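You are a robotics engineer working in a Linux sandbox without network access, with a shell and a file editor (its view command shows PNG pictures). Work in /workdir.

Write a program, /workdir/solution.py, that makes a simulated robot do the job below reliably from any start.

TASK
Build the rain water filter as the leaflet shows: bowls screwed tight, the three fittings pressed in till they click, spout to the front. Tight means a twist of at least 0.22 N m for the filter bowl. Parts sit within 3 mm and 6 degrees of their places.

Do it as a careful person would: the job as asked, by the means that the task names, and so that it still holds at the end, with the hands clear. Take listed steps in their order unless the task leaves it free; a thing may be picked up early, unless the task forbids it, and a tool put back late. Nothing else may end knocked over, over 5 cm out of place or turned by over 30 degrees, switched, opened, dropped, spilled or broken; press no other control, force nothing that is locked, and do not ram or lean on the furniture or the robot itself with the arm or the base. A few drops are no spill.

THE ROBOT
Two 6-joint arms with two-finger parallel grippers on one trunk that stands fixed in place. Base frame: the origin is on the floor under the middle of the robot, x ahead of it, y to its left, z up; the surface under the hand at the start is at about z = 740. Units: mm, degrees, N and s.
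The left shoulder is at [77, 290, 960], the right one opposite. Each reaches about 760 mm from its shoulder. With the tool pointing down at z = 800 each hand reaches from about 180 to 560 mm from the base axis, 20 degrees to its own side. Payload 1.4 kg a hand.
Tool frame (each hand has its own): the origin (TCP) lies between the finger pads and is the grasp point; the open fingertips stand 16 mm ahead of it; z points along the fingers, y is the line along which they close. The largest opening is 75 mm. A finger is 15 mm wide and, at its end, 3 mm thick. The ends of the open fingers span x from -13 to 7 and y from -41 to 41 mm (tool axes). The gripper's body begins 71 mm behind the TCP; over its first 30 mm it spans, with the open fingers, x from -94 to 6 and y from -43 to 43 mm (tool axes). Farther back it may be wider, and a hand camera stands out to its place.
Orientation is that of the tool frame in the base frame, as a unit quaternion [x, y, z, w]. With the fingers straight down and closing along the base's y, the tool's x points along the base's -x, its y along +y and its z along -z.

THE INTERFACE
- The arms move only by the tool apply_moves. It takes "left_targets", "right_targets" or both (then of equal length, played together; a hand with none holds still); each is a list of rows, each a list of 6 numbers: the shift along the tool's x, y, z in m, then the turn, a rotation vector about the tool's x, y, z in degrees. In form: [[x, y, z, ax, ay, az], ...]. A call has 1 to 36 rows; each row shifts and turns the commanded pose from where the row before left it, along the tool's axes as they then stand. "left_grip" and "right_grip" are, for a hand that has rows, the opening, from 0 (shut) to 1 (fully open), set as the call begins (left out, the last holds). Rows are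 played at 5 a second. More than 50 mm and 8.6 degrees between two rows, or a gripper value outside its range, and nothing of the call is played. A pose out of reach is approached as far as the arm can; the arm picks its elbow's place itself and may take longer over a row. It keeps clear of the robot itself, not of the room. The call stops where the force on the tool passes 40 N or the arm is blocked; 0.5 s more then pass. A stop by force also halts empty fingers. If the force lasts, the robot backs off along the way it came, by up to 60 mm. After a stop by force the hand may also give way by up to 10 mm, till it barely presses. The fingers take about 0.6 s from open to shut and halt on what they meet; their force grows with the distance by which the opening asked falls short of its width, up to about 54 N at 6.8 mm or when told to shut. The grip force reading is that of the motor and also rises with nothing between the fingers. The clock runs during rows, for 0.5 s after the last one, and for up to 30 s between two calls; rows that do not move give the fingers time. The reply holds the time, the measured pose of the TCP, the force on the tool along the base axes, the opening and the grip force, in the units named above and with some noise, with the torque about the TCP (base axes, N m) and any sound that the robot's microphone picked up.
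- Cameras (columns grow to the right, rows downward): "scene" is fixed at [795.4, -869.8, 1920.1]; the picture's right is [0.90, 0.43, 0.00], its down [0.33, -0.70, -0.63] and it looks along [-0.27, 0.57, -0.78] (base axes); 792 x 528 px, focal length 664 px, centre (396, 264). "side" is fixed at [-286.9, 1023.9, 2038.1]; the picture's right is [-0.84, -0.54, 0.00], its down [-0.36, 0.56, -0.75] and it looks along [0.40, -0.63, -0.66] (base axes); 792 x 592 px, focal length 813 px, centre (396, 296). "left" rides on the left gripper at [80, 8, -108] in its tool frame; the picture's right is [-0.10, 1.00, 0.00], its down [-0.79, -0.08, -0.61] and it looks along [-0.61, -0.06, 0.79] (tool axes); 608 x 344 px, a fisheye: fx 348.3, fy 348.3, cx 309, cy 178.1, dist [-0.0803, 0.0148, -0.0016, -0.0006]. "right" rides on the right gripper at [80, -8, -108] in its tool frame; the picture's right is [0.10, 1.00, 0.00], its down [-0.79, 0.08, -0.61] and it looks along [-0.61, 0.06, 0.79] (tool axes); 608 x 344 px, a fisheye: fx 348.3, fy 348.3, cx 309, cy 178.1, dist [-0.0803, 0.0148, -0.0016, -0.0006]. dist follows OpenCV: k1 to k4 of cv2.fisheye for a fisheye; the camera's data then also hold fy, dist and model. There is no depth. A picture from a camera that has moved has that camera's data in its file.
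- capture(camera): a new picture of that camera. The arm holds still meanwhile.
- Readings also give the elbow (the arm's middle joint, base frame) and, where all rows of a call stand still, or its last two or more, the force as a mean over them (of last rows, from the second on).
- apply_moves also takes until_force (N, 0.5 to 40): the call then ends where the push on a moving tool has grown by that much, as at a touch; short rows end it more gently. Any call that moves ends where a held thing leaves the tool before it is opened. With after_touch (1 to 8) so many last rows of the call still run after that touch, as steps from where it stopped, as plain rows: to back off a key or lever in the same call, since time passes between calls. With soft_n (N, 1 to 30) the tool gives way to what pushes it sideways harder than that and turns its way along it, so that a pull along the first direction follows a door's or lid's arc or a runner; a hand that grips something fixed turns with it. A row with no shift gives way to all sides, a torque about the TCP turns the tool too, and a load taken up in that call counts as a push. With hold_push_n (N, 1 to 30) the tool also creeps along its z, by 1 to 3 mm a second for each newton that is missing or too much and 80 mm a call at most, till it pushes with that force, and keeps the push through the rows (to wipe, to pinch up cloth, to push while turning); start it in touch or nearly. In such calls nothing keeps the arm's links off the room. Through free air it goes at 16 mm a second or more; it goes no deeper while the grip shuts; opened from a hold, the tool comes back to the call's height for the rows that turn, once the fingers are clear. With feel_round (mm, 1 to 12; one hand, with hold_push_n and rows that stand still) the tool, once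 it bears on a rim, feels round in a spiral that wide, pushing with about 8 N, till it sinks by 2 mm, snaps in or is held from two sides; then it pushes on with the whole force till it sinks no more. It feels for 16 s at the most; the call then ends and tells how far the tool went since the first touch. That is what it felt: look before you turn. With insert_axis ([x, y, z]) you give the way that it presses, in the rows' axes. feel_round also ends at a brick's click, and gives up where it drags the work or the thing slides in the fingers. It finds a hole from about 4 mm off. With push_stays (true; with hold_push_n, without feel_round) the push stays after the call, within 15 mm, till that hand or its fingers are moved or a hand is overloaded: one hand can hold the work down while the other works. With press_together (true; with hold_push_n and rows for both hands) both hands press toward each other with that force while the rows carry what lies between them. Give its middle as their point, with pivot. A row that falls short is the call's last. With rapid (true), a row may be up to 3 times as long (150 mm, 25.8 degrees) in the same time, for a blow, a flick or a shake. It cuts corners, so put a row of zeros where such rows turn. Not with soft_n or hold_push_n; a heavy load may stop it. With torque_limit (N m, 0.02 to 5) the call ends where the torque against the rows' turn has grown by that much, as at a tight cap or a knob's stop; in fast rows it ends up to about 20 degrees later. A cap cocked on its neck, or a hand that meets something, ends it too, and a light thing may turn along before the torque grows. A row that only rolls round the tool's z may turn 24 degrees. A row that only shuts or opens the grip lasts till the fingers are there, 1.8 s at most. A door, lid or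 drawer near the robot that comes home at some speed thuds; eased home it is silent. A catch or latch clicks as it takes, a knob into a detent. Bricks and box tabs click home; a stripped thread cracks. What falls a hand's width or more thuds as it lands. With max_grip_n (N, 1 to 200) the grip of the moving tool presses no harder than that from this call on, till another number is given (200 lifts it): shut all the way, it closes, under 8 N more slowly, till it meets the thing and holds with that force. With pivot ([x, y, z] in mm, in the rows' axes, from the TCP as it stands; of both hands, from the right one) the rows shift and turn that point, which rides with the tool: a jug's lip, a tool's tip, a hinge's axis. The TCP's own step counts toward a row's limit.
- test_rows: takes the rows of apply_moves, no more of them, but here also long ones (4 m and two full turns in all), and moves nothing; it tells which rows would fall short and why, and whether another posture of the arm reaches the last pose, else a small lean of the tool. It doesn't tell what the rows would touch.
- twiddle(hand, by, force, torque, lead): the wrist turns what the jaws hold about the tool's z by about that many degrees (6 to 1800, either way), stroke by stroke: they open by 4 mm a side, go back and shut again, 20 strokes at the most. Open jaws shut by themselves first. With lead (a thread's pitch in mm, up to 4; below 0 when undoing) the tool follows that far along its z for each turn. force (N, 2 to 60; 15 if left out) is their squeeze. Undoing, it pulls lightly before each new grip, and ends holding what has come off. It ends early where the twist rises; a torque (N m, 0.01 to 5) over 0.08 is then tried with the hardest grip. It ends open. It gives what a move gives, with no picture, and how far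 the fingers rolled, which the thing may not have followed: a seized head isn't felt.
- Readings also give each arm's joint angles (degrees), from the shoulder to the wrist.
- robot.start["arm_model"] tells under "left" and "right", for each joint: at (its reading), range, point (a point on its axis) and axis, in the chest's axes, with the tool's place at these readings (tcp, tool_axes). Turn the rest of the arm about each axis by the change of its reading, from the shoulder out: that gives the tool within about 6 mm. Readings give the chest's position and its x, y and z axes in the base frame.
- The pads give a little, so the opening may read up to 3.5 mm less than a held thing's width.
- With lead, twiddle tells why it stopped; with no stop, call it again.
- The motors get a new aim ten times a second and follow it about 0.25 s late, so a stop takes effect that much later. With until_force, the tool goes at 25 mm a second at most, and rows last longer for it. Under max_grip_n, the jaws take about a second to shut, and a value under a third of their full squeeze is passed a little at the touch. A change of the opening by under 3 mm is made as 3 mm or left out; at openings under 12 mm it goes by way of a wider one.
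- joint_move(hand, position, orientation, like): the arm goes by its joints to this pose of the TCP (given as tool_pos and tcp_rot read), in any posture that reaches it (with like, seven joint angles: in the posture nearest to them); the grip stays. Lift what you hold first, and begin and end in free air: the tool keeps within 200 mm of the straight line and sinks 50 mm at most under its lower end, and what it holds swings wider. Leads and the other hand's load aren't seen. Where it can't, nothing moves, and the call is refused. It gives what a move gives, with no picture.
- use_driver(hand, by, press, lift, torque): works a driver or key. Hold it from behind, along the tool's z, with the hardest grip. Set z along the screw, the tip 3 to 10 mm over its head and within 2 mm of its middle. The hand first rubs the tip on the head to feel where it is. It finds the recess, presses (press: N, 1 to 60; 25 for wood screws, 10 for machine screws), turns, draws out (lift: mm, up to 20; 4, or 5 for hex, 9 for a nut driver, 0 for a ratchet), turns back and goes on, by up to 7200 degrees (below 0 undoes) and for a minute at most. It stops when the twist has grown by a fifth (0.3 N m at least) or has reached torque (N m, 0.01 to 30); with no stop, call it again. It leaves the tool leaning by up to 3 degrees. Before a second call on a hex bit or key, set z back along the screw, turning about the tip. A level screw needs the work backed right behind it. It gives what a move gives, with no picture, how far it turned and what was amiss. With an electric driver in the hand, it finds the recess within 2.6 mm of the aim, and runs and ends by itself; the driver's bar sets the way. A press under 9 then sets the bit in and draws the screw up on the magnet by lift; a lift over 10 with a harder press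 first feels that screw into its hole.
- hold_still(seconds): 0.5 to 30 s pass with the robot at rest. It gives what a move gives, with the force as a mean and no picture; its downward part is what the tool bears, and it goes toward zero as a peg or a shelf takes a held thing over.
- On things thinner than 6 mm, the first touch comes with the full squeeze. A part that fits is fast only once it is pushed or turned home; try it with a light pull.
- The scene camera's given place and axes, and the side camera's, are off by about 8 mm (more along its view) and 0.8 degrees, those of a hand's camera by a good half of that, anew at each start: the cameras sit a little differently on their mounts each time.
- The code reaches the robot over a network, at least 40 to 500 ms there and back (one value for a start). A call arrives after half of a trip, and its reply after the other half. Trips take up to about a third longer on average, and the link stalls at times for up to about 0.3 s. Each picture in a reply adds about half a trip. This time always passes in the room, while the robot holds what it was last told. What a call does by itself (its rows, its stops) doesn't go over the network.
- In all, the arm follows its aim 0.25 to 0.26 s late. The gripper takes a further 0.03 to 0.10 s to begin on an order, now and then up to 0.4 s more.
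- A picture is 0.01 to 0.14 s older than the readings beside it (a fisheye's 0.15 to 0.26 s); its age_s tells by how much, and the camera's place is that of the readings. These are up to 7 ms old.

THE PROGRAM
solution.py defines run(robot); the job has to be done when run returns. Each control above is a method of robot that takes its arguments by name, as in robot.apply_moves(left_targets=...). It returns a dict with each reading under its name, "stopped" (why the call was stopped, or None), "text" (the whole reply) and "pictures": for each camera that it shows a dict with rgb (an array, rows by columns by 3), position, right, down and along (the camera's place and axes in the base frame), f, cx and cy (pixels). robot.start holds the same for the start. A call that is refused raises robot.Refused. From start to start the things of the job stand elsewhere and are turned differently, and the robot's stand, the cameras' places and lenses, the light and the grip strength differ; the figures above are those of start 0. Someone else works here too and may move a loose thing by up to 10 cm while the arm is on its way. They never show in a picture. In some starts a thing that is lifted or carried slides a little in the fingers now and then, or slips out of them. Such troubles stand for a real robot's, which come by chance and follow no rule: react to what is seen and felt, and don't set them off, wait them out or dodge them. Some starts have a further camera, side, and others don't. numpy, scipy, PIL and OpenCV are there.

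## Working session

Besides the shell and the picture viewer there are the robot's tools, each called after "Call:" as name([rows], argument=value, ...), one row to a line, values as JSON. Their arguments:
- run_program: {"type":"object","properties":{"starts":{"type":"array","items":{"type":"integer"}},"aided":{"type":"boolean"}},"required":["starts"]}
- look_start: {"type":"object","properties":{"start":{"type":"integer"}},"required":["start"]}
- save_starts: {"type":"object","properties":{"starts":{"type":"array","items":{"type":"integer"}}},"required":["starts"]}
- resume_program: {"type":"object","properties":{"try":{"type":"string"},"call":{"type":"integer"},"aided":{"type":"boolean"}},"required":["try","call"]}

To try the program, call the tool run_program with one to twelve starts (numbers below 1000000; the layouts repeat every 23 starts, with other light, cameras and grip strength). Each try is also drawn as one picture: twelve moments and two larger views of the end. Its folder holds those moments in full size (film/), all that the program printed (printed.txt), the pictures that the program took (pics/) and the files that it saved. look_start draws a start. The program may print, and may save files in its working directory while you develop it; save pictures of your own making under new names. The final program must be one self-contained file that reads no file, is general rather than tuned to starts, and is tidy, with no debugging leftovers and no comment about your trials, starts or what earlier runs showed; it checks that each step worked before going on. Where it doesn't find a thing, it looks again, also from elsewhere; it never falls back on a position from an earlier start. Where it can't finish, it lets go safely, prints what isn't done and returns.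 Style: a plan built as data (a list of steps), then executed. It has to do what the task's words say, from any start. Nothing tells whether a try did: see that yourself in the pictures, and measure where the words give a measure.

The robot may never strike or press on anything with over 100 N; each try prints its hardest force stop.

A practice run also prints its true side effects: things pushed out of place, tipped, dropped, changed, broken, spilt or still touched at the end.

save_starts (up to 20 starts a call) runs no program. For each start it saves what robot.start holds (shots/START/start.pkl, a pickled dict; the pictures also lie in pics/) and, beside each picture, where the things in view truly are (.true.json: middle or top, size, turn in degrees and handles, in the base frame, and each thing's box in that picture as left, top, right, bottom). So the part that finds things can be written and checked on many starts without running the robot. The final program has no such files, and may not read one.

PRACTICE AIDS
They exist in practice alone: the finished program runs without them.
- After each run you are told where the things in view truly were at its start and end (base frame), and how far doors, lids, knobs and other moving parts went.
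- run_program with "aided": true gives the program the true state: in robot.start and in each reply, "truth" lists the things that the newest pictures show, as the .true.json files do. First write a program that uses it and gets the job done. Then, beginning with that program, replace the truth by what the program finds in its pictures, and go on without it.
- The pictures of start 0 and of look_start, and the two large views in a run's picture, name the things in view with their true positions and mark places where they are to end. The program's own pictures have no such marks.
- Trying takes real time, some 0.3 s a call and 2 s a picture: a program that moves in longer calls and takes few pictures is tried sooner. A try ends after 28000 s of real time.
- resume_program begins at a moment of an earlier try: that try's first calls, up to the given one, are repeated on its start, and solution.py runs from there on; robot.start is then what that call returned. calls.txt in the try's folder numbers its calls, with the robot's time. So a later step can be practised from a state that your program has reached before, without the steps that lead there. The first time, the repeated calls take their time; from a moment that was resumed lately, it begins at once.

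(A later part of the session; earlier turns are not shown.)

```bash
cd /workdir; cat src/h_work.py
```

```text
# ---------------------------------------------------------------- keeping track of the things

INVENTORY = [(LEAFLET, 1), (BOWL, 3), *[(kind, 1) for kind in CARTRIDGES.values()], (SEAL_REST, 1), (HOLDER, 1),
             (SEAL, 3), (HOSE_TAIL, 1), (GAUGE, 1), (SPOUT, 1)]


class Watcher:
    """Finds the things, notices when one is no longer where it was, and finds it again."""

    def __init__(self, cell):
        self.cell = cell

    def find_manifold(self):
        cell = self.cell
        shots = [Shot(picture, stated_pose(picture), []) for picture in cell.robot.start['pictures'].values()]
        cell.unknown = [([block('dark', (200, 900), (-800, 800), (TABLE, TABLE + 110))], np.eye(4))]
        for arm, swing in itertools.product(cell.arms.values(), (25, 0, 45)):
            pose = find_manifold(shots)
            if pose is not None:
                cell.manifold = Thing(MANIFOLD, pose)
                cell.unknown = [([block('dark', (-300, 300), (-700, 700), (0, 100)),
                                  block('dark', (105, 400), (-320, 250), (0, 290))], pose)]
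                return
            cell.travel(arm, np.array([swing, 0, 85, 65, 90, 0.0]))
            pictures = [cell.robot.capture(camera=name)['pictures'][name] for name in (arm.hand, 'scene')]
            shots = [Shot(picture, stated_pose(picture), []) for picture in pictures] + shots[:4]
        raise Trouble('the manifold is nowhere to be seen')

    def sweep(self, calibrate=False):
        """Pictures of the whole table."""
        cell, shots = self.cell, []
        points = cell.table_points()
        wanted = np.full(len(points), 2)
        for arm in cell.arms.values():
            new = cell.calibrate(arm) if calibrate else self.views(apply(cell.manifold.pose, (0, 0, DECK)), 400, 1, arm)
            for shot in new[:3:2]:
                wanted -= shot.sees(points, 22) & (norm(points - shot.pose[:3, 3]) < 520)
            shots += new + list(cell.sweep(arm, points, wanted, new[0]))
        for shot in shots:
            shot.pose = shot.arm.calibration.camera(shot.q, shot.sighting)
        return shots

    def whole_table(self, shots):
        centre = self.cell.manifold.pose[:2, 3]
        return Search(shots, centre - (330, 640), centre + (390, 640))

    def survey(self):
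        """Finds everything; returns the cartridge that the label of each neck asks for."""
        cell = self.cell
        self.find_manifold()
        for arm in cell.arms.values():
            arm.calibration.learn_mount(Shot(cell.robot.start['pictures'][arm.hand], None, arm.tints), arm.opening)
        shots = self.sweep(calibrate=True)
        labels = self.read_labels(shots)
        for _ in range(3):
            search, missing = self.whole_table(shots), []
            for kind, count in INVENTORY:
                count -= sum(thing.kind is kind for thing in cell.things)
                fits = search.find(kind, cell.scenery(), count) if count else []
                cell.things += [Thing(kind, kind.tidy(fit.pose)) for fit in fits]
                missing += [kind] * (count - len(fits))
            if not missing:
                break
            shots = self.sweep()
        if any(kind in SEATS for kind in missing):
            raise Trouble('not found: ' + ', '.join(kind.name for kind in missing))
        cell.unknown = [(cell.unknown[0][0][1:], cell.manifold.pose)] if LEAFLET in missing else []
        return labels

    def read_labels(self, shots):
        points = apply(self.cell.manifold.pose, [(-42, y + LABEL_OFFSET, LABEL_HEIGHT) for y in NECKS])
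        seen = np.array([shot.sees(points) & (shot.pose[2, 3] - TABLE < 1.5 * (points[:, 0] - shot.pose[0, 3])) for shot in shots])
        shares = {colour: (np.array([pick(shot.map(colour), shot.pixels(points)) for shot in shots]) * seen).sum(0) / (seen.sum(0) + 1)
                  for colour in CARTRIDGES}
        order = max(itertools.permutations(CARTRIDGES), key=lambda order: sum(shares[c][k] for k, c in enumerate(order)))
        return {y: CARTRIDGES[colour] for y, colour in zip(NECKS, order)}

    def look(self, arm, *but):
        """Takes a picture, and marks as lost what it should show but does not."""
        shot = self.cell.look(arm)
        camera = inv(shot.pose)
        for thing in self.cell.standing(self.cell.manifold, *but):
            distance = norm(apply(camera, thing.middle))
            if thing.seat is None and distance < 380 and shot.sees(apply(thing.pose, thing.kind.skin)).mean() > 0.75:
                scenery = self.cell.scenery(thing) + arm.load()
                fit = fit_thing(thing.kind, thing.pose, level_spread(thing.kind, thing.pose, 3, 2, 1, 3), [shot], scenery, (5, 2.5))
                thing.lost = fit.expected > 25 and fit.share < (0.08 if thing.faint else 0.15)
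        return shot

    def views(self, point, distance, count, arm=None, start=0, across=(0, 0, 0)):
        """Pictures of a place from different sides, by the given arm or else the nearer one, rather across a direction."""
        cell, shots, used = self.cell, [], []
        arms = sorted(cell.arms.values(), key=lambda a: (a is not arm, -SIDE[a.hand] * point[1]))
        sides = np.roll([(-40, 40), (35, 50), (0, 75), (0, 25), (-70, 55), (70, 35)], -start, 0)
        for arm in arms:
            angles = sides + (cell.bearing(arm, point), 0)
            along = np.abs((rz(angles[:, 0]) @ ry(angles[:, 1]))[:, :3, 0] @ across) > 0.65
            for azimuth, depression in angles[np.argsort(along, kind='stable')]:
                posture = cell.viewpoint(arm, point, azimuth, depression, distance) if len(shots) < count else None
                if posture is not None and all(np.abs(posture - q).max() > 10 for q in used):
                    cell.travel(arm, posture)
                    shots.append(cell.look(arm))
                    used.append(posture)
        if not shots:
            raise Trouble('a place cannot be looked at')
        return shots

    def side_view(self, thing, arm):
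        return self.views(thing.middle, 145 + thing.kind.radius, 1, arm, across=thing.pose[:3, 2])

    def refit(self, thing, shots, sideways=3.0, upward=2.0, lean=2.0):
        """Takes the thing's pose from the pictures, or marks it as lost; tells whether they show it."""
        kind, scenery = thing.kind, self.cell.scenery(thing)

        def best_of(*spins):
            return max((fit_thing(kind, pose, level_spread(kind, pose, sideways, upward, lean, 6), shots, scenery)
                        for pose in thing.pose @ rz(np.array(spins, float))), key=lambda fit: fit.share)

        fit = best_of(0).unless(best_of(14, -14, 28, -28), 1) if kind is SPOUT else best_of(0)
        thing.lost = not thing.shows_in(fit)
        if not thing.lost:
            thing.pose = kind.tidy(fit.pose)
        return not thing.lost

    def seek(self, thing):
        """Looks for a lost thing, first round where it was and then everywhere."""
        kind, middle, was = thing.kind, thing.middle, thing.pose
        rests = list(kind.rests)
        for base in self.cell.standing() if kind in SEATS else ():
            if base.kind in FIRM and (np.abs(apply(inv(base.pose), middle)) < base.kind.corners.max(0) + 90).all():
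                tops = [FIRM[base.kind]] + [NECK_TOP] * (base.kind is MANIFOLD and kind in (SEAL, BOWL))
                rests += [(turned, on, heights) for turned, raised, heights in kind.rests if not raised for on in tops]
        shots = []
        for attempt in range(3):
            if attempt < 2:
                shots += self.views(middle, 230 + 100 * attempt, 3, start=3 * attempt)
            search = Search(shots, middle[:2] - 190, middle[:2] + 190) if attempt < 2 else self.whole_table(self.sweep())
            for fit in search.find(kind, self.cell.scenery(), 3 if kind in SEATS else 1, rests, lean=6, hints=[was]):
                thing.pose, thing.lost = kind.tidy(fit.pose), False
                thing.faint = norm(thing.middle - middle) < 4
                with contextlib.suppress(Trouble):
                    if norm(thing.middle - middle) < 50 or self.refit(thing, self.views(thing.middle, 190, 2), lean=4):
                        return
                thing.pose, thing.lost = was, True
        thing.missed += 1
        if kind not in SEATS:
            thing.lost = False
            return
        if thing.missed > 1:
            self.cell.things.remove(thing)
        raise Trouble(f'the {kind.name} is nowhere to be seen')

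    def catch_up(self):
        for thing in list(self.cell.things):
            if thing.lost:
                self.seek(thing)


# ---------------------------------------------------------------- handling the things

HOPS = [np.zeros(3)] + [apply(rz(angle), (radius, 0, 0)) for radius, angles in
                        ((2.0, (0, 180, 60, 240, 120, 300)), (3.8, (0, 180, 30, 210, 330, 150, 60, 240, 300, 120, 90, 270)))
                        for angle in np.array(angles, float)]


class Builder:
    """Does the steps of the plan."""
    PITCH = 3.0

    def __init__(self, robot):
        self.cell = Cell(robot)
        self.watcher = Watcher(self.cell)
        self.way_out = {}

    def seat_pose(self, y, height, yaw=180.0):
        return self.cell.manifold.pose @ shift(0, y, height) @ rz(yaw)

    def goals(self, kind, y):
        """The ways of setting a part into its seat; the spout may face anywhere that it can be turned back from."""
        seat, turns = SEATS[kind], [0.0]
        if not kind.round:
            spout = next(t for t in self.cell.things if t.kind is kind)
            turns += Planner(self.cell, spout).turnable(self.seat_pose(y, seat.release))
        return [Station(self.seat_pose(y, seat.release, 180.0 + turn), seat.clear - seat.release, seat.rim - seat.release,
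                        abs(turn) / 60, care=1) for turn in turns]

    def seated(self, kind, y):
        return next((t for t in self.cell.things if t.kind is kind and t.seat == y), None)

    def spare(self, kind):
        things = [t for t in self.cell.things if t.kind is kind and t.seat is None]
        if not things:
            raise Trouble(f'no {kind.name} is at hand')
        return things

    def sits(self, thing, y):
        seat = SEATS[thing.kind]
        x, dy, z = apply(inv(self.seat_pose(y, 0)), thing.pose[:3, 3])
        lowest = seat.loose if thing.kind is BOWL and not thing.threaded else seat.home
        return (not thing.lost and math.hypot(x, dy) < 3.5 and lowest - 4.5 < z < seat.loose + 4.5
                and angle_between(thing.pose[:3, 2], UP) < (6 if thing.kind is SEAL else 10))

    # -- grasping and letting go

    def approach(self, thing, hold, pose):
        """Takes the open hand to the thing's side and returns a picture from there."""
        cell, arm = self.cell, hold.arm
        cell.travel(arm, arm.joints(shift(HOVER * hold.way) @ pose @ hold.tool), hold.opening)
        shot = self.watcher.look(arm, thing)
        if any(other.lost and norm(other.middle - thing.middle) < 220 for other in cell.things):
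            raise Trouble(f'something has moved near the {thing.kind.name}')
        return shot

    def grip(self, kind, hold, goal, force=200):
        arm = hold.arm
        self.way_out[arm] = hold
        arm.settle(goal, 25 * hold.way, tolerance=1.3, along=1.3)
        arm.wait(5, 0, max_grip_n=force)
        widest = HOSE_TAIL.width if kind is BARB else kind.width
        if not max(0.3 * kind.width, kind.width - 5.5) < arm.opening < widest + 2.5:
            raise Trouble(f'the fingers have not got the {kind.name}')

    def let_go(self, kind, hold):
        arm = hold.arm
        arm.relax()
        arm.wait(3, kind.width + 9)
        arm.held = None
        arm.wait(2, hold.opening)
        arm.withdraw(HOVER * hold.way)
        self.way_out.pop(arm, None)

    def sidestep(self, thing, hold, tool):
        """The shift along the fingers' line that keeps the open fingers off the thing's neighbours."""
        steps, balls = np.linspace(-1, 1, 9) * min((hold.opening - thing.kind.width) / 2, 6), gripper_balls(hold.opening)
        points = np.concatenate([apply(shift(far * hold.way) @ tool @ shift(0, steps, 0), balls[:, :3]) for far in (3, 12, 24)], 1)
        room = gaps(points, np.tile(balls[:, 3], 3), self.cell.scenery(thing), 4)
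        return shift(0, 0.0 if thing.kind is SEAL else steps[np.argmax(room - 0.3 * np.abs(steps))], 0)

    def take(self, thing, hold):
        arm, kind = hold.arm, thing.kind
        shots = self.watcher.side_view(thing, arm) if kind is not SEAL else []
        shots.append(self.approach(thing, hold, thing.pose))
        if not self.watcher.refit(thing, shots, 2.5, 1.2):
            raise Trouble(f'the {kind.name} is not where it was')
        spin = heading((inv(thing.pose) @ hold.station.pose)[:3, 0]) if kind.round else 0.0
        thing_pose = thing.pose @ rz(spin)
        pose = shots[-1].bias @ thing_pose
        thing.lost, thing.seat = True, None
        tips = apply(thing_pose @ hold.tool, finger_sections(hold.opening)[:, 0].reshape(-1, 3))
        floor = np.clip(apply(thing_pose, kind.corners)[:, 2].min(), TABLE, TABLE + 4)
        rise = np.clip(min(floor + 1.5, thing.middle[2] - 4.5) - tips[:, 2].min(), 0, 2 + kind.width / 10)
        self.grip(kind, hold, shift(0, 0, rise) @ pose @ hold.tool @ self.sidestep(thing, hold, thing_pose @ hold.tool))
        x, _, z, _, turn, _ = untwist(inv(arm.tool) @ pose @ hold.tool)
        thing.lost, arm.held, arm.grasp = False, thing, twist((x, 0, z, 0, turn, 0)) @ inv(hold.tool)
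        arm.width, arm.sure = arm.opening, True
        arm.withdraw(hold.station.lift * UP)
        del self.way_out[arm]

    def check_hand(self, arm):
        """Looks at how the thing lies in the hand; returns the picture."""
        thing, kind = arm.held, arm.held.kind
        if arm.empty:
            raise Trouble(f'the {kind.name} has slipped out of the hand')
        shot = self.watcher.look(arm)
        tool = shot.pose @ inv(arm.calibration.mount())
        fit = fit_in_hand(kind, tool, arm.grasp, shot, self.cell.scenery())
        if fit.share > 0.2:
            arm.grasp = inv(tool) @ fit.pose
        unseen = fit.share <= 0.2 and kind.name not in PORTS and not thing.faint
        if arm.sure and (unseen or abs(arm.opening - arm.width) > 2):
            arm.sure, thing.faint = False, thing.faint or unseen
            raise Trouble(f'the {kind.name} has shifted in the hand')
        return shot

    def lower(self, arm, station, goal):
        """Sets the held thing down; where it stands on the rim of its hole, tries beside that spot."""
        foot, heights = arm.grasp[:3, 3], []
        if station.lift > 60:
            arm.settle(shift(0, 0, station.lift - 12) @ goal, 12 * UP, foot, 1.5)
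            arm.glide(shift(0, 0, 20) @ goal, 5)

        def attempt(hop):
            at = shift(hop) @ goal
            arm.settle(shift(0, 0, station.entry + 5) @ at, 15 * UP, foot, 0.7 if station.care == 1 else 1.5, 2)
            if station.entry and arm.miss(at, foot)[2] > station.entry + 8.5:
                arm.glide(shift(0, 0, station.entry + 2) @ at, 2.5)
                if arm.miss(at, foot)[2] > station.entry + 8:
                    raise Trouble(f'the {arm.held.kind.name} touches sooner than it should')
            arm.glide(shift(0, 0, -2) @ at, 2.5)
            if station.entry:
                arm.push([3] * 3, foot, arm.q)
            return arm.miss(goal, foot)

        for hop in HOPS:
            *aside, height = attempt(hop)
            heights.append(height)
            if station.entry and height < (0 if norm(aside) > 6.5 else -8):
                break
            if not station.entry or height < max(0.5 * station.entry, min(max(heights), station.entry + 2) - 3.5):
                return
        raise Trouble(f'the {arm.held.kind.name} does not go into its hole')

    def feel_down(self, arm, goal):
        """Lowers a thing whose place in the hand is in doubt, step by step, till the table bears it."""
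        with contextlib.suppress(Trouble):
            for height in range(30, -13, -6):
                arm.glide(shift(0, 0, height) @ goal, 3)
                if arm.miss(goal)[2] > height + 6:
                    break

    def put(self, arm, *choices):
        """Puts the held thing on the best of the first stations that allow it, else aside; returns the station."""
        thing = arm.held
        planner = Planner(self.cell, thing)
        for _ in range(3):
            hold = next(filter(None, (planner.landing(arm, stations) for stations in choices)), None)
            hold = hold or planner.landing(arm, planner.waysides()) or planner.landing(arm, planner.makeshifts(arm))
            if not hold:
                raise Trouble(f'there is no place for the {thing.kind.name}')
            tool, grasp = hold.station.pose @ hold.tool, arm.grasp
            self.cell.travel(arm, arm.joints(shift(0, 0, hold.station.lift) @ tool))
            shot = self.check_hand(arm)
            if alike(thing.kind, grasp, arm.grasp, 3, 5):
                break
        if base := hold.station.base:
            was = base.pose
            if not self.watcher.refit(base, [shot], 3, 0.3, 0.2):
                raise Trouble(f'the {base.kind.name} is not where it was')
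            tool = base.pose @ inv(was) @ tool
        self.way_out[arm] = hold
        goal = shot.bias @ tool @ grasp @ inv(arm.grasp)
        if arm.sure:
            self.lower(arm, hold.station, goal)
        else:
            self.feel_down(arm, goal)
        thing.pose = tool @ grasp
        self.let_go(thing.kind, hold)
        return hold.station

    def confirm(self, arm, thing, pose, sideways=3.0, upward=1.0):
        """Looks whether the thing is near the pose, and looks for it if not."""
        thing.pose = pose
        shots = [self.watcher.look(arm, thing)]
        if thing.kind is SPOUT or (thing.kind is not SEAL and shots[0].end_on(pose)):
            shots += self.watcher.side_view(thing, arm)
        if not self.watcher.refit(thing, shots, sideways, upward):
            self.watcher.seek(thing)

    def recover(self):
        """Gets the hands free and empty after a step has failed."""
        for arm in self.cell.arms.values():
            hold = self.way_out.pop(arm, None)
            arm.snags += [arm.joints(hold.station.pose @ hold.tool)] if hold else []
            arm.wait(4, 0 if arm.held else None)
            arm.sure = arm.sure and not hold and abs(arm.opening - arm.width) < 2
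            if arm.held and arm.empty:
                arm.held.pose = shift(*arm.tool[:2, 3], TABLE)
                arm.held.lost, arm.held = True, None
            if hold and not arm.held:
                arm.relax()
                arm.wait(3, hold.opening)
            if hold or not arm.synced:
                rise = hold.way * HOVER if hold and not arm.held else UP * (hold.station.lift if hold else 30)
                with contextlib.suppress(Trouble):
                    arm.withdraw(rise)
            if arm.held:
                thing = arm.held
                self.put(arm)
                self.confirm(arm, thing, thing.pose)

    def abandon(self, arm):
        """Lowers the held thing straight down till it touches something, and lets go there."""
        with contextlib.suppress(Trouble):
            arm.withdraw((TABLE - 3 - apply(arm.tool @ arm.grasp, arm.held.kind.corners)[:, 2].min()) * UP, 4, until_force=18)
        arm.wait(4, arm.held.kind.width + 15)
        arm.held = None
        arm.withdraw(HOVER * UP)

    # -- the steps

    def clear(self, kind, y):
        """Moves a fitting aside while that can be done, if the bowls would bar the way to it."""
        self.watcher.catch_up()
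        thing = self.spare(kind)[0]
        bowls = [(BOWL.pieces, self.seat_pose(neck, SEATS[BOWL].home)) for neck in NECKS]
        planner = Planner(self.cell, thing, bowls)
        now, later = (planner.costs(Station(thing.pose, present=present)).min() for present in (True, False))
        if later > now + 3:
            _, hold, station = planner.first_leg(self.goals(kind, y), direct=False)
            if hold:
                self.take(thing, hold)
                self.put(hold.arm, [station])
                self.confirm(hold.arm, thing, thing.pose)

    def carry(self, things, y):
        """Takes the handiest of some like things to the seat, or to a place on the way there."""
        kind = things[0].kind
        goals, seat = self.goals(kind, y), SEATS[kind]
        legs = [(*Planner(self.cell, thing).first_leg(goals), thing) for thing in things]
        _, hold, station, thing = min(legs, key=lambda leg: leg[0])
        if not hold:
            raise Trouble(f'there is no grasp for the {kind.name}')
        self.take(thing, hold)
        if self.put(hold.arm, [station], goals) in goals:
            self.confirm(hold.arm, thing, shift(0, 0, seat.loose - seat.release) @ thing.pose, 0.8, 2)
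        else:
            self.confirm(hold.arm, thing, thing.pose)

    def place(self, kind, y):
        """Brings a part of the kind to its seat."""
        for _ in range(7):
            self.watcher.catch_up()
            for thing in self.cell.things:
                if thing.kind is kind and thing.seat in (None, y) and not thing.fast:
                    thing.seat = y if self.sits(thing, y) else None
            if self.seated(kind, y):
                return
            spare = self.spare(kind)
            self.carry([t for t in spare if norm(t.middle[:2] - self.seat_pose(y, 0)[:2, 3]) < 55] or spare, y)
        raise Trouble(f'the {kind.name} does not sit in its place')

    def swing(self, arm, goal, start, end, force=0.0):
        """Turns the hand about a seat's axis; goal gives the tool's pose for an angle."""
        angles = np.linspace(start, end, int(abs(end - start) / 6) + 2)[1:]
        extra = arm.bend_for(-force * UP, arm.tool[:3, 3])
        aims = arm.aims_for(arm.joints(np.array([goal(a) for a in angles])), extra)
        arm.play(aims + aims[-1:] * 2)
        return abs(arm.torque[2])

    def screw(self, kind, y):
        """Turns a bowl down its thread and tightens it."""
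        thing, seat = self.seated(kind, y), SEATS[kind]
        hold, stroke = Planner(self.cell, thing).turning_hold(self.seat_pose(y, seat.home), -360)
        if not hold:
            raise Trouble('there is no grasp for turning the bowl')
        arm, pose = hold.arm, self.seat_pose(y, thing.pose[2, 3] - TABLE)
        bias, turned = self.approach(thing, hold, pose).bias, 0.0

        def goal(angle):
            height = max(pose[2, 3] - TABLE - self.PITCH * turned / 360, seat.home)
            return bias @ self.seat_pose(y, height) @ rz(angle) @ hold.tool

        thing.lost, thing.threaded, twist_felt = True, True, 0.0
        self.grip(kind, hold, goal(0), 30)
        while twist_felt < 0.45 and turned < 1500:
            angles = np.linspace(0, stroke, int(abs(stroke) / 35) + 2)
            for start, end in zip(angles, angles[1:]):
                twist_felt, turned = self.swing(arm, goal, start, end, 2.5), turned + start - end
                if twist_felt > 0.45:
                    break
            arm.relax()
            arm.wait(3, hold.opening)
            self.swing(arm, goal, end, 0)
            arm.wait(5, 0, max_grip_n=30 if twist_felt < 0.45 else 200)
        for angle in np.arange(0, max(stroke, -30), -1.5):
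            twist_felt = self.swing(arm, goal, angle, angle - 1.5)
            if twist_felt > 0.8:
                break
        self.let_go(kind, hold)
        thing.pose, thing.lost = self.seat_pose(y, seat.home), False
        if twist_felt < 0.55 or turned < 360 * (seat.loose - seat.home) / self.PITCH - 200:
            self.watcher.refit(thing, self.watcher.views(thing.middle, 220, 2, start=3), 1, 5)
        thing.fast = twist_felt > 0.55 and self.sits(thing, y) and thing.pose[2, 3] < TABLE + seat.home + 3
        if not thing.fast:
            thing.threaded = twist_felt > 0.45
            raise Trouble('the bowl is not screwed home')

    def astray(self, thing):
        """The turn that brings a thing in its port to the front without passing the bowls."""
        return 0.0 if thing.kind.round else (90 - heading((inv(self.cell.manifold.pose) @ thing.pose)[:3, 0])) % 360 - 270

    def swivel(self, arm, thing, goal, turn):
        """Turns the spout in the hand till the pictures show it facing the front; tells whether they do."""
        start, y = 0.0, thing.seat
        for _ in range(5):
            self.swing(arm, goal, start, turn, 1.5)
            thing.pose = self.seat_pose(y, SEATS[SPOUT].home + 2, 180 - self.astray(thing) + turn - start)
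            if not self.watcher.refit(thing, [self.cell.look(arm)], 0.8, 1.2):
                return False
            start, turn = turn, turn + self.astray(thing)
            if not 1.5 < abs(turn - start) < 20:
                break
        return abs(turn - start) < 2.5

    def press(self, kind, y):
        """Turns a fitting the right way round in its port and presses it in."""
        thing, seat, part = self.seated(kind, y), SEATS[kind], BARB if kind is HOSE_TAIL else kind
        if thing.fast:
            return
        for _ in range(4):
            wanted = self.astray(thing)
            pose = self.seat_pose(y, np.clip(thing.pose[2, 3] - TABLE, seat.home + 1, seat.loose + 1), 180 - wanted)
            hold, turn = Planner(self.cell, thing, part=part).turning_hold(pose, wanted)
            if not hold:
                self.carry([thing], y)
                break
            arm = hold.arm
            pose = self.approach(thing, hold, pose).bias @ pose
            thing.lost = True
            self.grip(part, hold, pose @ hold.tool)
            ready = kind.round or self.swivel(arm, thing, lambda angle: pose @ rz(angle) @ hold.tool, turn)
            if ready and self.click(arm, inv(hold.tool)[:3, 3]):
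                thing.pose, thing.lost, thing.fast = self.seat_pose(y, seat.home), False, True
            self.let_go(part, hold)
            if thing.fast:
                return
            self.watcher.seek(thing)
            if ready or not self.sits(thing, y):
                break
        raise Trouble(f'the {kind.name} has not clicked home')

    def click(self, arm, foot):
        """Presses harder and harder till the fitting in the hand clicks; one that has clicked early only bears the push."""
        clicks, posture = arm.clicks, arm.q
        early = sum(a.clicks for a in self.cell.arms.values()) > sum(t.fast for t in self.cell.things if t.kind.name in PORTS)
        for force in (6, 12, 17, 22, 26) + (30,) * (not early):
            with contextlib.suppress(Trouble):
                arm.push([0.9 * force, 0.95 * force, force, 0.97 * force, 6, 6], foot, posture)
            if arm.clicks > clicks:
                return True
        return early


# ---------------------------------------------------------------- the plan

@dataclass
class Step:
    words: str
    kind: Kind
    y: float
    actions: tuple
    needed: bool = True


def make_plan(cell, labels):
    """The leaflet's stages in their order; within a stage the steps' order is free."""
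    def necks(*kinds):
        side = np.mean([apply(inv(cell.manifold.pose), t.middle)[1] for t in cell.things if t.kind in kinds])
        return sorted(NECKS, key=lambda y: -abs(y - side))

    fittings = [(kind, PORTS[kind.name]) for kind in (HOSE_TAIL, GAUGE, SPOUT)]
    return [[Step(f'the {kind.name} laid within reach', kind, y, ('clear',), False) for kind, y in fittings],
            [Step(f'the seal on neck {NECKS.index(y) + 1}', SEAL, y, ('place',)) for y in necks(SEAL)],
            [Step(f'the {labels[y].name} in its neck', labels[y], y, ('place',)) for y in necks(*labels.values())],
            [Step(f'the bowl screwed on neck {NECKS.index(y) + 1}', BOWL, y, ('place', 'screw')) for y in necks(BOWL)],
            [Step(f'the {kind.name} pressed in', kind, y, ('place', 'press')) for kind, y in fittings]]


def attempt(action, *arguments):
    """Tells whether the action went through."""
    try:
        action(*arguments)
    except (Trouble, ArithmeticError, LookupError, ValueError) as trouble:
        print(f'Trouble: {trouble}.')
        return False
    return True


def execute(builder, plan):
    """Does the plan's stages as far as that goes; returns the steps that are left."""
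    for k, stage in enumerate(plan):
        waiting = list(stage)
        for step in [step for _ in range(2) for step in stage for _ in range(3)]:
            if step in waiting:
                if all(attempt(getattr(builder, action), step.kind, step.y) for action in step.actions):
                    waiting.remove(step)
                elif not any(attempt(builder.recover) for _ in range(3)):
                    return [step for step in sum(plan[k + 1:], waiting) if step.needed]
        if any(step.needed for step in waiting):
            return sum(plan[k + 1:], waiting)
    return []


def build(builder):
    left = execute(builder, make_plan(builder.cell, builder.watcher.survey()))
    print('Not done: ' + '; '.join(step.words for step in left) + '.' if left else 'The filter is built.')


def run(robot):
    builder = Builder(robot)
    if not attempt(build, builder):
        print('Not done: the whole filter.')
    for arm in builder.cell.arms.values():
        if arm.held:
            attempt(builder.abandon, arm)
        attempt(builder.cell.park, arm)
```

```bash
cd /workdir; cat src/g_plan.py; cat src/f_cell.py
```

```text
# ---------------------------------------------------------------- choosing grasps

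SPINS = np.arange(0.0, 360, 15)
TILTS = np.arange(-180.0, 180, 7.5)
HOVER = 60.0


@functools.cache
def grasps_of(kind):
    """Tool poses in a thing's frame, by grip and tilt and then by spin about its axis, and their drawbacks."""
    tools = np.array([tool_pose((0, 0, height), SPINS, tilt) @ shift(np.negative(pinch))
                      for height, pinch, _ in kind.grips for tilt in TILTS])
    drawbacks = np.repeat([grip[2] for grip in kind.grips], len(TILTS))[:, None] + 0 * SPINS
    if kind is GAUGE:
        drawbacks += 3 * ramp(angle_between(apply(tools, nominal_mount('left')[:3, 3]) - kind.middle, UP), 32, 22)
    arms = [piece for piece in kind.pieces if kind is SPOUT and piece.colour == 'chrome']
    for pieces, opening, least in [(kind.pieces, kind.width + 6, 1)] + [([piece], kind.width - 2, 3) for piece in arms]:
        balls = gripper_balls(opening)
        points, radii = apply(tools.reshape(-1, 4, 4), balls[:, :3]), balls[:, 3] + 3 * (balls[:, 2] < -55)
        drawbacks[gaps(points, radii, [(pieces, np.eye(4))], 5).reshape(drawbacks.shape) < least] = np.inf
    return tools, drawbacks


@dataclass(eq=False)
class Station:
    """Where a thing is taken from or put.

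    It is clear of everything at lift above the pose, and goes into a hole over the last entry of that. Care weighs
    a tilted hand. Parts that are yet to be mounted do not stand in the way of the station where it is at present.
    Base is the loose thing, if any, that the hole is in.
    """
    pose: np.ndarray
    lift: float = 40.0
    entry: float = 0.0
    cost: float = 0.0
    care: float = 0.3
    present: bool = False
    base: Thing = None


@dataclass
class Hold:
    """How a hand gets at a thing: the tool's pose in the thing's frame, the way out, and the opening on it."""
    arm: Arm
    station: Station
    tool: np.ndarray
    way: np.ndarray
    opening: float


def gap_cost(gap):
    return np.where(gap > -2, 10 / np.clip(gap, 1, 20) - 0.5 + 4 * np.maximum(1 - gap, 0), np.inf)


class Planner:
    """Finds the easiest way of getting a thing to a station, with a change of grasp or of hand where that helps."""
    LEG = 4.0

    def __init__(self, cell, thing, to_come=(), part=None):
        self.cell, self.thing, self.kind, self.to_come = cell, thing, part or thing.kind, list(to_come)
        self.arms = list(cell.arms.values())
        self.tools, self.drawbacks = grasps_of(self.kind)
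        self.openings = (min(self.kind.width + 22, 75), self.kind.width + 12, self.kind.width + 4)

    def level_costs(self, station, tools):
        """What can be told of grasps from the table alone."""
        T, balls = station.pose @ tools, gripper_balls(self.openings[1])
        gap = (T[..., 2, :3] @ balls[:, :3].T + T[..., 2, 3:] - balls[:, 3] + allowance(balls)).min(-1) - TABLE
        tilt, roll = angle_between(T[..., :3, 2], -UP), 90 - angle_between(T[..., :3, 1], UP)
        return np.where(gap > 2, station.care * (tilt / 45) ** 2 + (roll / 20) ** 2, np.inf), gap_cost(gap)

    def reach_costs(self, arm, station, tools):
        T = station.pose @ tools
        q = arm.joints(T)
        room = np.minimum(leeway(q), leeway(arm.joints(shift(0, 0, max(station.lift, HOVER)) @ T)))
        snags = sum(np.abs(q - snag).max(-1) < 14 for snag in arm.snags)
        return np.where(room > 2.5, 4 / np.maximum(room, 1) + 2 * snags, np.inf)

    def gap_costs(self, arm, station, tools):
        """The cost of the gaps round each grasp, with the best way out and opening for it."""
        T = station.pose @ tools

        def least(way, distances, opening, k, itself=()):
            extra = [*itself, *([] if station.present else self.to_come)]
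            q = arm.joints(shift(way[k] * distances[:, None, None]) @ T[k]).reshape(-1, 6)
            gap = self.cell.clearance(arm, np.nan_to_num(q), opening, [self.thing], extra, load=False, far=20)
            return np.where(leeway(q) > 1, gap, -99).reshape(len(distances), -1).min(0)

        up = np.tile(UP, (len(T), 1))
        loaded = least(up, np.linspace(0, station.lift, 4), self.kind.width, slice(None))
        best, ways, openings = np.full(len(T), -99.0), up.copy(), np.zeros(len(T))
        for way in (up, -T[:, :3, 2]):
            for opening in self.openings:
                k = np.nonzero((best < np.minimum(loaded, 6)) & (loaded > -2))[0]
                if len(k):
                    gap = least(way, np.array([0, 12, 25, 40, HOVER]), opening, k, [(self.kind.pieces, station.pose)])
                    k, gap = k[gap > best[k] + 0.5], gap[gap > best[k] + 0.5]
                    best[k], ways[k], openings[k] = gap, way[k], opening
        return gap_cost(np.minimum(best, loaded)), ways, openings

    def costs(self, station, exact=True, arms=None, tools=None):
        """The cost of each grasp at a station, by arm; if not exact, as though nothing stood near."""
        drawbacks = self.drawbacks / 2 if tools is None else 0
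        tools = self.tools if tools is None else tools
        level, table = self.level_costs(station, tools)
        out = []
        for arm in arms or self.arms:
            cost = drawbacks + level
            k = np.isfinite(cost)
            cost[k] += self.reach_costs(arm, station, tools[k])
            k = np.isfinite(cost)
            if k.any():
                cost[k] += self.gap_costs(arm, station, tools[k])[0] if exact else table[k]
            out.append(cost)
        return np.array(out)

    def hold(self, arm, station, tool):
        _, ways, openings = self.gap_costs(arm, station, tool[None])
        return Hold(arm, station, tool, ways[0], max(openings[0], self.kind.width + 10))

    def makeshifts(self, arm):
        """Places to put down a thing that lies so in the hand that none of its safe rests can be reached."""
        turns = [tool_pose((0, 0, 0), 0.0, tilt) @ arm.grasp for tilt in np.arange(-45, 70, 7.5)]
        leans = np.array([angle_between(turned[:3, 2], UP) for turned, _ in self.kind.waysides])
        rests = [(turned, np.abs(angle_between(turned[:3, 2], UP) - leans).min() / 4) for turned in turns]
        stations = self.waysides(sorted(rests, key=lambda rest: rest[1])[:5])
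        return stations + [Station(shift(0, 0, 7) @ s.pose, cost=s.cost + 4) for s in stations]

    def waysides(self, rests=None):
        """Free spots of the table where the thing can be put down, in its safe rests."""
        x, y, _ = self.cell.manifold.pose[:3, 3]
        spots = np.transpose(grid(np.arange(max(x - 215, 290), x + 130, 20), np.arange(y - 480, y + 490, 20), [TABLE + 15]))
        room = gaps(spots[:, None], np.array([self.kind.radius]), self.cell.scenery(self.thing) + self.cell.unknown, 55)
        worth = room - 0.05 * np.abs(norm(np.abs(spots[:, :2]) - (60, 300)) - 400)
        stations = []
        while len(stations) < 400 and (room > 12).any():
            k = np.argmax(np.where(room > 12, worth, -np.inf))
            for turned, cost in rests or self.kind.waysides:
                for yaw in [0] if turned[2, 2] > 0.999 and self.kind.round else range(0, 360, 30):
                    stations.append(Station(shift(*spots[k, :2], 0) @ rz(yaw) @ self.kind.resting(turned), cost=cost + 15 / room[k]))
            room = np.where(norm(spots - spots[k]) < 95, 0, room)
        return stations

    def holes(self):
        """The holder's holes, where the spout can be stood up to be taken from another side."""
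        return [Station(base.pose @ shift(0, y, HOLDER_TOP - STEM) @ rz(yaw), entry=STEM, cost=5, care=1, base=base)
                for base in self.cell.standing() if base.kind is HOLDER and self.kind is SPOUT
                for y in HOLES for yaw in range(0, 360, 30)]

    def cheapest(self, costs):
        """Costs by arm and grasp; for a round thing, all spins of a grasp are the same grasp."""
        return costs.min(-1, keepdims=True) if self.kind.round else costs

    def chain(self, first, goals, tables, direct):
        """The cheapest stations that lead to one of the goals, and the whole cost for each first grasp."""
        stations = list(tables)
        cost = np.array([self.cheapest(tables[s]) for s in stations])
        flat, extra = cost.reshape(len(cost), -1), np.array([s.cost for s in stations])
        is_goal = np.array([s in goals for s in stations])
        rest = np.where(is_goal, extra, np.inf)
        for _ in range(3):
            rest = np.where(is_goal, extra, (flat + (flat + rest[:, None]).min(0)).min(1) + self.LEG + extra)
        through = flat + rest[:, None]
        opening = np.where(is_goal[:, None] & (not direct), np.inf, through)
        whole = first + opening.min(0).reshape(cost.shape[1:]) + self.LEG
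        path = [opening[:, self.cheapest(whole).argmin()].argmin()]
        while not is_goal[path[-1]] and len(path) < 5:
            path.append(through[:, (flat[path[-1]] + through.min(0)).argmin()].argmin())
        return [stations[k] for k in path], whole

    def lift(self):
        """How far the thing has to rise from where it is."""
        x, y, z = apply(inv(self.cell.manifold.pose), self.thing.pose[:3, 3])
        return max(SEATS[self.kind].clear - z, 40) if abs(x) < 42 and abs(y) < 215 and z > DECK - 5 else 40

    def first_leg(self, goals, direct=True):
        """The cost of the whole way, the hold to take the thing by, and the station to take it to."""
        start = Station(self.thing.pose, lift=self.lift(), present=True)
        first = self.costs(start)
        tables, exact = {}, set()
        for more in (lambda: goals, self.waysides, self.holes) if np.isfinite(first.min()) else ():
            tables.update({s: self.costs(s, False) for s in more()})
            for _ in range(40):
                path, whole = self.chain(first, goals, tables, direct)
                if exact.issuperset(path) or np.isinf(whole.min()):
                    break
                tables.update({s: self.costs(s) for s in path if s not in exact})
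                exact.update(path)
            if whole.min() < 2 * self.LEG + 3:
                break
        if np.isinf(first.min()) or np.isinf(whole.min()):
            return np.inf, None, None
        arm, *grasp = np.unravel_index(whole.argmin(), whole.shape)
        return whole.min(), self.hold(self.arms[arm], start, self.tools[tuple(grasp)]), path[0]

    def landing(self, arm, stations):
        """The best hold at one of the stations for the thing as it lies in the hand, if there is any."""
        tools = rz(np.arange(0, 360, 7.5) if self.kind.round else np.zeros(1)) @ inv(arm.grasp)
        options = [(self.costs(s, False, [arm], tools).min() + s.cost, s) for s in stations]
        best = (np.inf, None, None)
        for least, station in sorted(options, key=lambda option: option[0]):
            if least < best[0]:
                costs = self.costs(station, True, [arm], tools)[0] + station.cost
                best = min(best, (costs.min(), station, tools[costs.argmin()]), key=lambda option: option[0])
        return self.hold(arm, *best[1:]) if best[1] else None

    def turnable(self, pose):
        """The turns away from a pose in the seat that can be undone there, stroke by stroke."""
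        fine = functools.cache(lambda turn: self.costs(Station(pose @ rz(turn), lift=0, care=2)) < 9)
        turns = []
        for step in (15.0, -15.0):
            turns += itertools.takewhile(lambda turn: (fine(turn - step) & fine(turn)).any(), step * np.arange(1, 10))
        return turns

    def turning_hold(self, pose, angle):
        """A hold for working on the thing in its seat, and how much of a turn by the angle it allows."""
        angle = np.clip(angle, -120, 120)
        turns = np.r_[0, angle - np.sign(angle) * np.arange(0, max(abs(angle) - 3, 1), 15)[::-1]]
        stations = [Station(pose @ rz(a), lift=0, care=2) for a in turns]
        costs = np.maximum.accumulate([self.costs(s) for s in stations])[1:]
        costs += 3 * (len(costs) / np.arange(1, len(turns)) - 1)[:, None, None, None]
        if np.isinf(costs.min()):
            return None, 0.0
        k, arm, *grasp = np.unravel_index(costs.argmin(), costs.shape)
        holds = [self.hold(self.arms[arm], s, self.tools[tuple(grasp)]) for s in stations[:k + 2]]
        holds[0].opening = min(hold.opening for hold in holds)
        return holds[0], turns[k + 1]


# ---------------------------------------------------------------- the work place

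@functools.cache
def gripper_balls(opening):
    """Balls that fill the gripper, its wrist and its camera: x, y, z and radius in the tool frame."""
    balls = []
    for z in (14.5, 10, 4, -3, -11, -20, -30, -41, -52):
        near, far, inner, outer = (np.interp(-z, -FINGER[:, 0], FINGER[:, k]) for k in (1, 2, 3, 5))
        r = (outer - inner) / 2
        balls += [(x, side * (opening / 2 + inner + r), z, r) for side in (1, -1)
                  for x in np.linspace(near - r, far + r, int((near - far) / max(5, 1.6 * r)) + 1)]
    wide = max(opening / 2 + 15, 43)
    balls += [(x, y, -70, 13) for x in (-80, -61, -42, -22, -3) for y in np.linspace(-wide, wide, 6)]
    balls += [(x, y, -90, 20) for x in (-73, -42, -10) for y in (-22, 22)]
    balls += [(-44, 0, z, r) for z, r in ((-118, 32), (-145, 34), (-175, 42))]
    return np.array(balls + [(x, 0, -126, 9) for x in (0, 17, 34, 51)] + [(83, y, -121, 22) for y in (-8, 8)])


def allowance(balls):
    """How much closer than usual each ball may come down to what stands firm: the fingertips may almost touch it."""
    return 5 * ramp(balls[:, 2], -12, 4) * (balls[:, 3] > 0)


def gaps(points, radii, obstacles, far):
    """The least gap, up to far, between each set of balls and the obstacles, given as (pieces, pose)."""
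    count = points.shape[1]
    least, points = np.full(len(points), float(far)), points.reshape(-1, 3)
    reach = np.tile(radii, len(least)) + far
    low, high = points.T - reach, points.T + reach
    for pieces, T in obstacles:
        corners = apply(T, np.vstack([piece.points for piece in pieces]))
        near = np.nonzero(low[2] < corners[:, 2].max())[0]
        for axis in (1, 0):
            near = near[(low[axis, near] < corners[:, axis].max()) & (high[axis, near] > corners[:, axis].min())]
        local, rows, radius = apply(inv(T), points[near]), near // count, radii[near % count]
        for piece in pieces if len(near) else ():
            rough = norm(np.maximum(np.maximum(piece.points.min(0) - local, local - piece.points.max(0)), 0))
            k = np.nonzero((rough - radius < least[rows]) | (rough == 0))[0]
            exact = (local[k] @ piece.normals.T + piece.offsets).max(1, initial=-np.inf)
            np.minimum.at(least, rows[k], np.where(exact > 0, np.maximum(exact, rough[k]), exact) - radius[k])
    return least


def limb_gaps(points, radii, a, b):
    """The least distance between each set of balls and the stretch from its a to its b."""
    offsets, span = points - a[:, None], (b - a)[:, None]
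    share = np.clip(np.sum(offsets * span, -1) / np.sum(span ** 2, -1), 0, 1)
    return (norm(offsets - share[..., None] * span) - radii).min(1)


@dataclass(eq=False)
class Thing:
    """A thing on the table.

    Seat is its place along the manifold once it is there. It is lost while it has to be looked for, faint if it
    shows badly in pictures, threaded once it is being screwed on, and fast once it is tight or has clicked.
    """
    kind: Kind
    pose: np.ndarray
    seat: float = None
    lost: bool = False
    missed: int = 0
    faint: bool = False
    threaded: bool = False
    fast: bool = False

    def shows_in(self, fit):
        return fit.share > (0.2 if self.kind is BOWL else 0.3) * (0.6 if self.faint else 1)

    @property
    def pieces(self):
        return self.kind.pieces

    @property
    def middle(self):
        return apply(self.pose, self.kind.middle)


class Cell:
    """The robot and what it knows of the things before it."""
    PLATFORM = [block('dark', (-70, 168), (-436, 436), (795, 856))]
    HAUNT = [prism('dark', 140, 0, 95, sides=12)]

    def __init__(self, robot):
        self.robot = robot
        self.arms = {hand: Arm(robot, hand) for hand in SIDE}
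        self.manifold, self.things, self.unknown = None, [], []
        self.random = np.random.default_rng(0)

    def other(self, arm):
        return next(a for a in self.arms.values() if a is not arm)

    def standing(self, *but):
        held = [arm.held for arm in self.arms.values()]
        return [t for t in [self.manifold, *self.things] if t and not t.lost and t not in but and t not in held]

    def scenery(self, *but):
        return [(t.pieces, t.pose) for t in self.standing(*but)]

    # -- moving

    def clearance(self, *arguments, **options):
        return self.clearances(*arguments, **options).min(0)

    def clearances(self, arm, q, opening=None, but=(), extra=(), load=True, far=50):
        """The least gaps, for each posture, between the arm with its load and what is known, and where things may be."""
        balls = gripper_balls(round(arm.opening if opening is None else opening))
        if load and arm.held:
            skin = apply(arm.grasp, arm.held.kind.skin)
            balls = np.vstack([balls, np.c_[skin, np.full(len(skin), 0 if arm.sure else 20)]])
        values = arm.calibration.values
        frames = [arm.calibration.foot(values) @ T for T in links(arm.hand, np.atleast_2d(q) + values[5:11])]
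        base, shoulder, elbow, wrist = (T[:, :3, 3] for T in frames[:4])
        hand = apply(frames[6], balls[:, :3])
        own = [limb_gaps(hand, balls[:, 3] + 55, shoulder, elbow), limb_gaps(hand, balls[:, 3] + 68, base, base - 100 * UP)]
        fore = np.stack([wrist + (elbow - wrist) * s for s in (0, 0.25, 0.5)], 1)
        motor = apply(frames[3], [(48, 0, -74), (74, 0, -74)])
        points = np.concatenate([hand, fore, motor], 1)
        radii, raised = np.r_[balls[:, 3], 45, 45, 40, 40, 40], points + np.outer(np.pad(allowance(balls), (0, 5)), UP)
        firm, loose = ([(t.pieces, t.pose) for t in self.standing(*but) if (t.kind in FIRM) == wanted] for wanted in (True, False))
        loose += [*self.unknown, *extra, (self.PLATFORM, arm.calibration.foot(values))]
        haunts = [(self.HAUNT, shift(*t.middle[:2], TABLE)) for t in self.things if t.lost]
        table = (raised[..., 2] - radii).min(1) - TABLE
        known = np.min([*own, table, gaps(raised, radii, firm, far), gaps(points, radii, loose, far)], 0)
        return np.array([known, gaps(points, radii, haunts, far)])

    def path(self, arm, corners, step):
        postures = []
        for a, b in zip(corners, corners[1:]):
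            count = int(np.abs((b - a) * (9, 10, 7, 5, 4, 4)).max() / step) + 1
            postures += [a + (b - a) * (k + 1) / count for k in range(count)]
        return np.array(postures)

    def route(self, arm, goal, opening):
        """Corners of a way through free air to a posture."""
        start = arm.q
        ends = self.clearances(arm, [start, goal], opening)
        lifts = [np.array([0, -a, -b, 0, 0, 0]) for a, b in ((0, 0), (7, 0), (14, 0), (24, -4), (36, -10), (12, 14))]
        ways = sorted(((a, b) for a in lifts for b in lifts), key=lambda pair: np.abs(pair).sum())
        ways = [[start + a, goal + b] for a, b in ways]
        ways += [[start + a, (start + goal) / 2 + lifts[3] + self.random.normal(0, 15, 6), goal + b]
                 for a in lifts[1:] for b in lifts[1:]]
        best = (-np.inf, None)
        for middle in ways:
            corners = [start, *middle, goal]
            postures = self.path(arm, corners, 16)
            if leeway(postures).min() < min(1, leeway(start), leeway(goal)) - 0.01:
                continue
            tips = forward(arm.hand, np.vstack([start, postures, goal]))[:, :3, 3]
            need = np.minimum(25, np.minimum(ends[:, :1] - 2 + 0.2 * norm(tips[1:-1] - tips[0]),
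                                             ends[:, 1:] - 2 + 0.2 * norm(tips[1:-1] - tips[-1])))
            spare = ((self.clearances(arm, postures, opening) - need) * [[1], [0.2]]).min()
            if spare > best[0]:
                best = (spare, corners)
            if spare >= 0:
                break
        if best[0] < -12:
            raise Trouble(f'no free way for the {arm.hand} arm')
        return best[1]

    def travel(self, arm, goal, opening=None):
        """Takes the arm to a posture, after moving the other one out of the way."""
        if not np.allclose(goal, self.rest_posture(arm)):
            self.park(self.other(arm))
        if opening is not None and opening < arm.opening:
            arm.wait(1, opening)
        corners = self.route(arm, goal, opening)
        postures = self.path(arm, corners, 7.5)
        pace = np.where(self.clearance(arm, postures) > 45, 4, 2)
        chosen, k = [], 0
        while k < len(postures) - 1:
            chosen.append(postures[k])
            k += pace[k:k + 6].min()
        arm.follow(chosen + [goal], opening)

    @staticmethod
    def rest_posture(arm):
        return np.array([-38.0, 0, 95, 75, 90, 0])

    def park(self, arm):
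        if np.abs(arm.q - self.rest_posture(arm)).max() > 6:
            self.travel(arm, self.rest_posture(arm))

    # -- looking

    def look(self, arm):
        """Takes a picture with the hand's camera, and learns from the manifold in it."""
        picture = self.robot.capture(camera=arm.hand)['pictures'][arm.hand]
        calibration, q = arm.calibration, arm.q
        shot = Shot(picture, calibration.camera(q), arm.tints)
        if len(calibration.finger_sightings) < 3 and not arm.held:
            calibration.learn_mount(shot, arm.opening)
        shot.pose = calibration.camera(q)
        shot.hide(gripper_pieces(arm.opening), inv(calibration.mount()))
        others = self.scenery(self.manifold) + arm.load()
        deck = apply(self.manifold.pose, np.transpose(grid([-40, 40], np.linspace(-210, 210, 8), [DECK])))
        sighting = calibration.learn(shot, q, self.manifold, others) if shot.sees(deck).sum() >= 4 else None
        shot.arm, shot.q, shot.sighting = arm, q, sighting
        shot.pose = calibration.camera(q, sighting)
        shot.bias = calibration.camera(q) @ inv(shot.pose)
        return shot

    def viewpoint(self, arm, target, azimuth, depression, distance, roll=0.0):
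        """A free posture from which the camera sees the target past the fingers, as nearly as can be from there."""
        a, d, r = grid(np.arange(-60, 61, 15), np.arange(-30, 31, 10), np.array([1, 1.15, 1.3, 1.55, 1.9]))
        cost = np.abs(a) / 30 + np.abs(d) / 15 + (r - 1) * 5
        sight = shift(target) @ rz(azimuth + a) @ ry(np.clip(depression + d, 12, 88) + 90) @ rz(90.0 + roll)
        cameras = sight @ shift(0, 0, -distance * r) @ rx(-13.0)
        postures = arm.joints(cameras @ inv(arm.calibration.mount()))
        order = [k for k in np.argsort(cost) if leeway(postures[k]) > 4]
        for k in order[:120]:
            if self.in_sight(cameras[k], target) and self.clearance(arm, postures[k])[0] > 22:
                return postures[k]
        return None

    def in_sight(self, camera, target):
        eye = camera[:3, 3]
        reach = norm(target - eye) - 45
        for pieces, T in self.scenery():
            local, ray = apply(inv(T), eye), unit(target - eye) @ T[:3, :3]
            if any(piece.hit(local, ray[None])[0] < reach for piece in pieces):
                return False
        return True

    def bearing(self, arm, point):
        return heading(point - (60, 300 * SIDE[arm.hand], 0))

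    def calibrate(self, arm):
        """Looks at the manifold from several sides; returns the pictures."""
        s, shots = SIDE[arm.hand], []
        for y, azimuth, depression, distance, roll in ((30, -10, 50, 400, 0), (130, -35, 55, 300, 10), (150, 15, 35, 300, -12),
                                                       (-20, -50, 28, 300, -8), (0, 5, 42, 260, 14), (-110, -30, 35, 330, 0)):
            target = apply(self.manifold.pose, (0, y * s, DECK))
            posture = self.viewpoint(arm, target, azimuth * s, depression, distance, roll)
            if posture is not None:
                self.travel(arm, posture)
                shots.append(self.look(arm))
        if len(arm.calibration.sightings) < 3:
            raise Trouble(f'the {arm.hand} camera does not make out the manifold')
        return shots

    def table_points(self):
        x, y, _ = self.manifold.pose[:3, 3]
        points = np.transpose(grid(np.arange(x - 260, x + 240, 30), np.arange(y - 570, y + 600, 30), [TABLE + 15]))
        behind = (points[:, 0] > x + 130) & (np.abs(points[:, 1] - y + 55) < 190)
        return points[~behind & (norm(np.abs(points[:, :2]) - (60, 300)) < 690)]

    def sweep(self, arm, points, wanted, model):
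        """Yields pictures till each point on the arm's side has been seen as often as wanted says."""
        s = SIDE[arm.hand]
        radius, swing, height, tilt, roll = grid([200, 280, 360, 440], np.arange(-60, 61, 12), [930, 1010], [0, 18, 36], [-35, 0, 35])
        spots = np.c_[60 + radius * np.cos(np.radians(swing)), 300 * s + radius * np.sin(np.radians(swing)), height]
        postures = arm.joints(tool_pose(spots, swing + roll, tilt))
        postures = postures[leeway(postures) > 5]
        postures = postures[self.clearance(arm, postures) > 25]
        seen = apply(inv(arm.calibration.tool(postures) @ arm.calibration.mount()), points)
        pixels = model.lens.project(seen)
        blind = cv2.dilate(model.blind, np.ones((25, 25), np.uint8))
        covers = model.lens.inside(pixels, 22) & (pick(blind, pixels) == 0) & (norm(seen) < 520)
        for _ in range(7):
            gain = covers @ (np.maximum(wanted, 0) ** 2 * (points[:, 1] * s > -60))
            best = np.argmax(gain / (1 + np.abs(postures - arm.q).max(1) / 300))
            if gain[best] < 12:
                return
            self.travel(arm, postures[best])
            wanted -= covers[best]
            covers[np.abs(postures - postures[best]).max(1) < 20] = False
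            yield self.look(arm)
```

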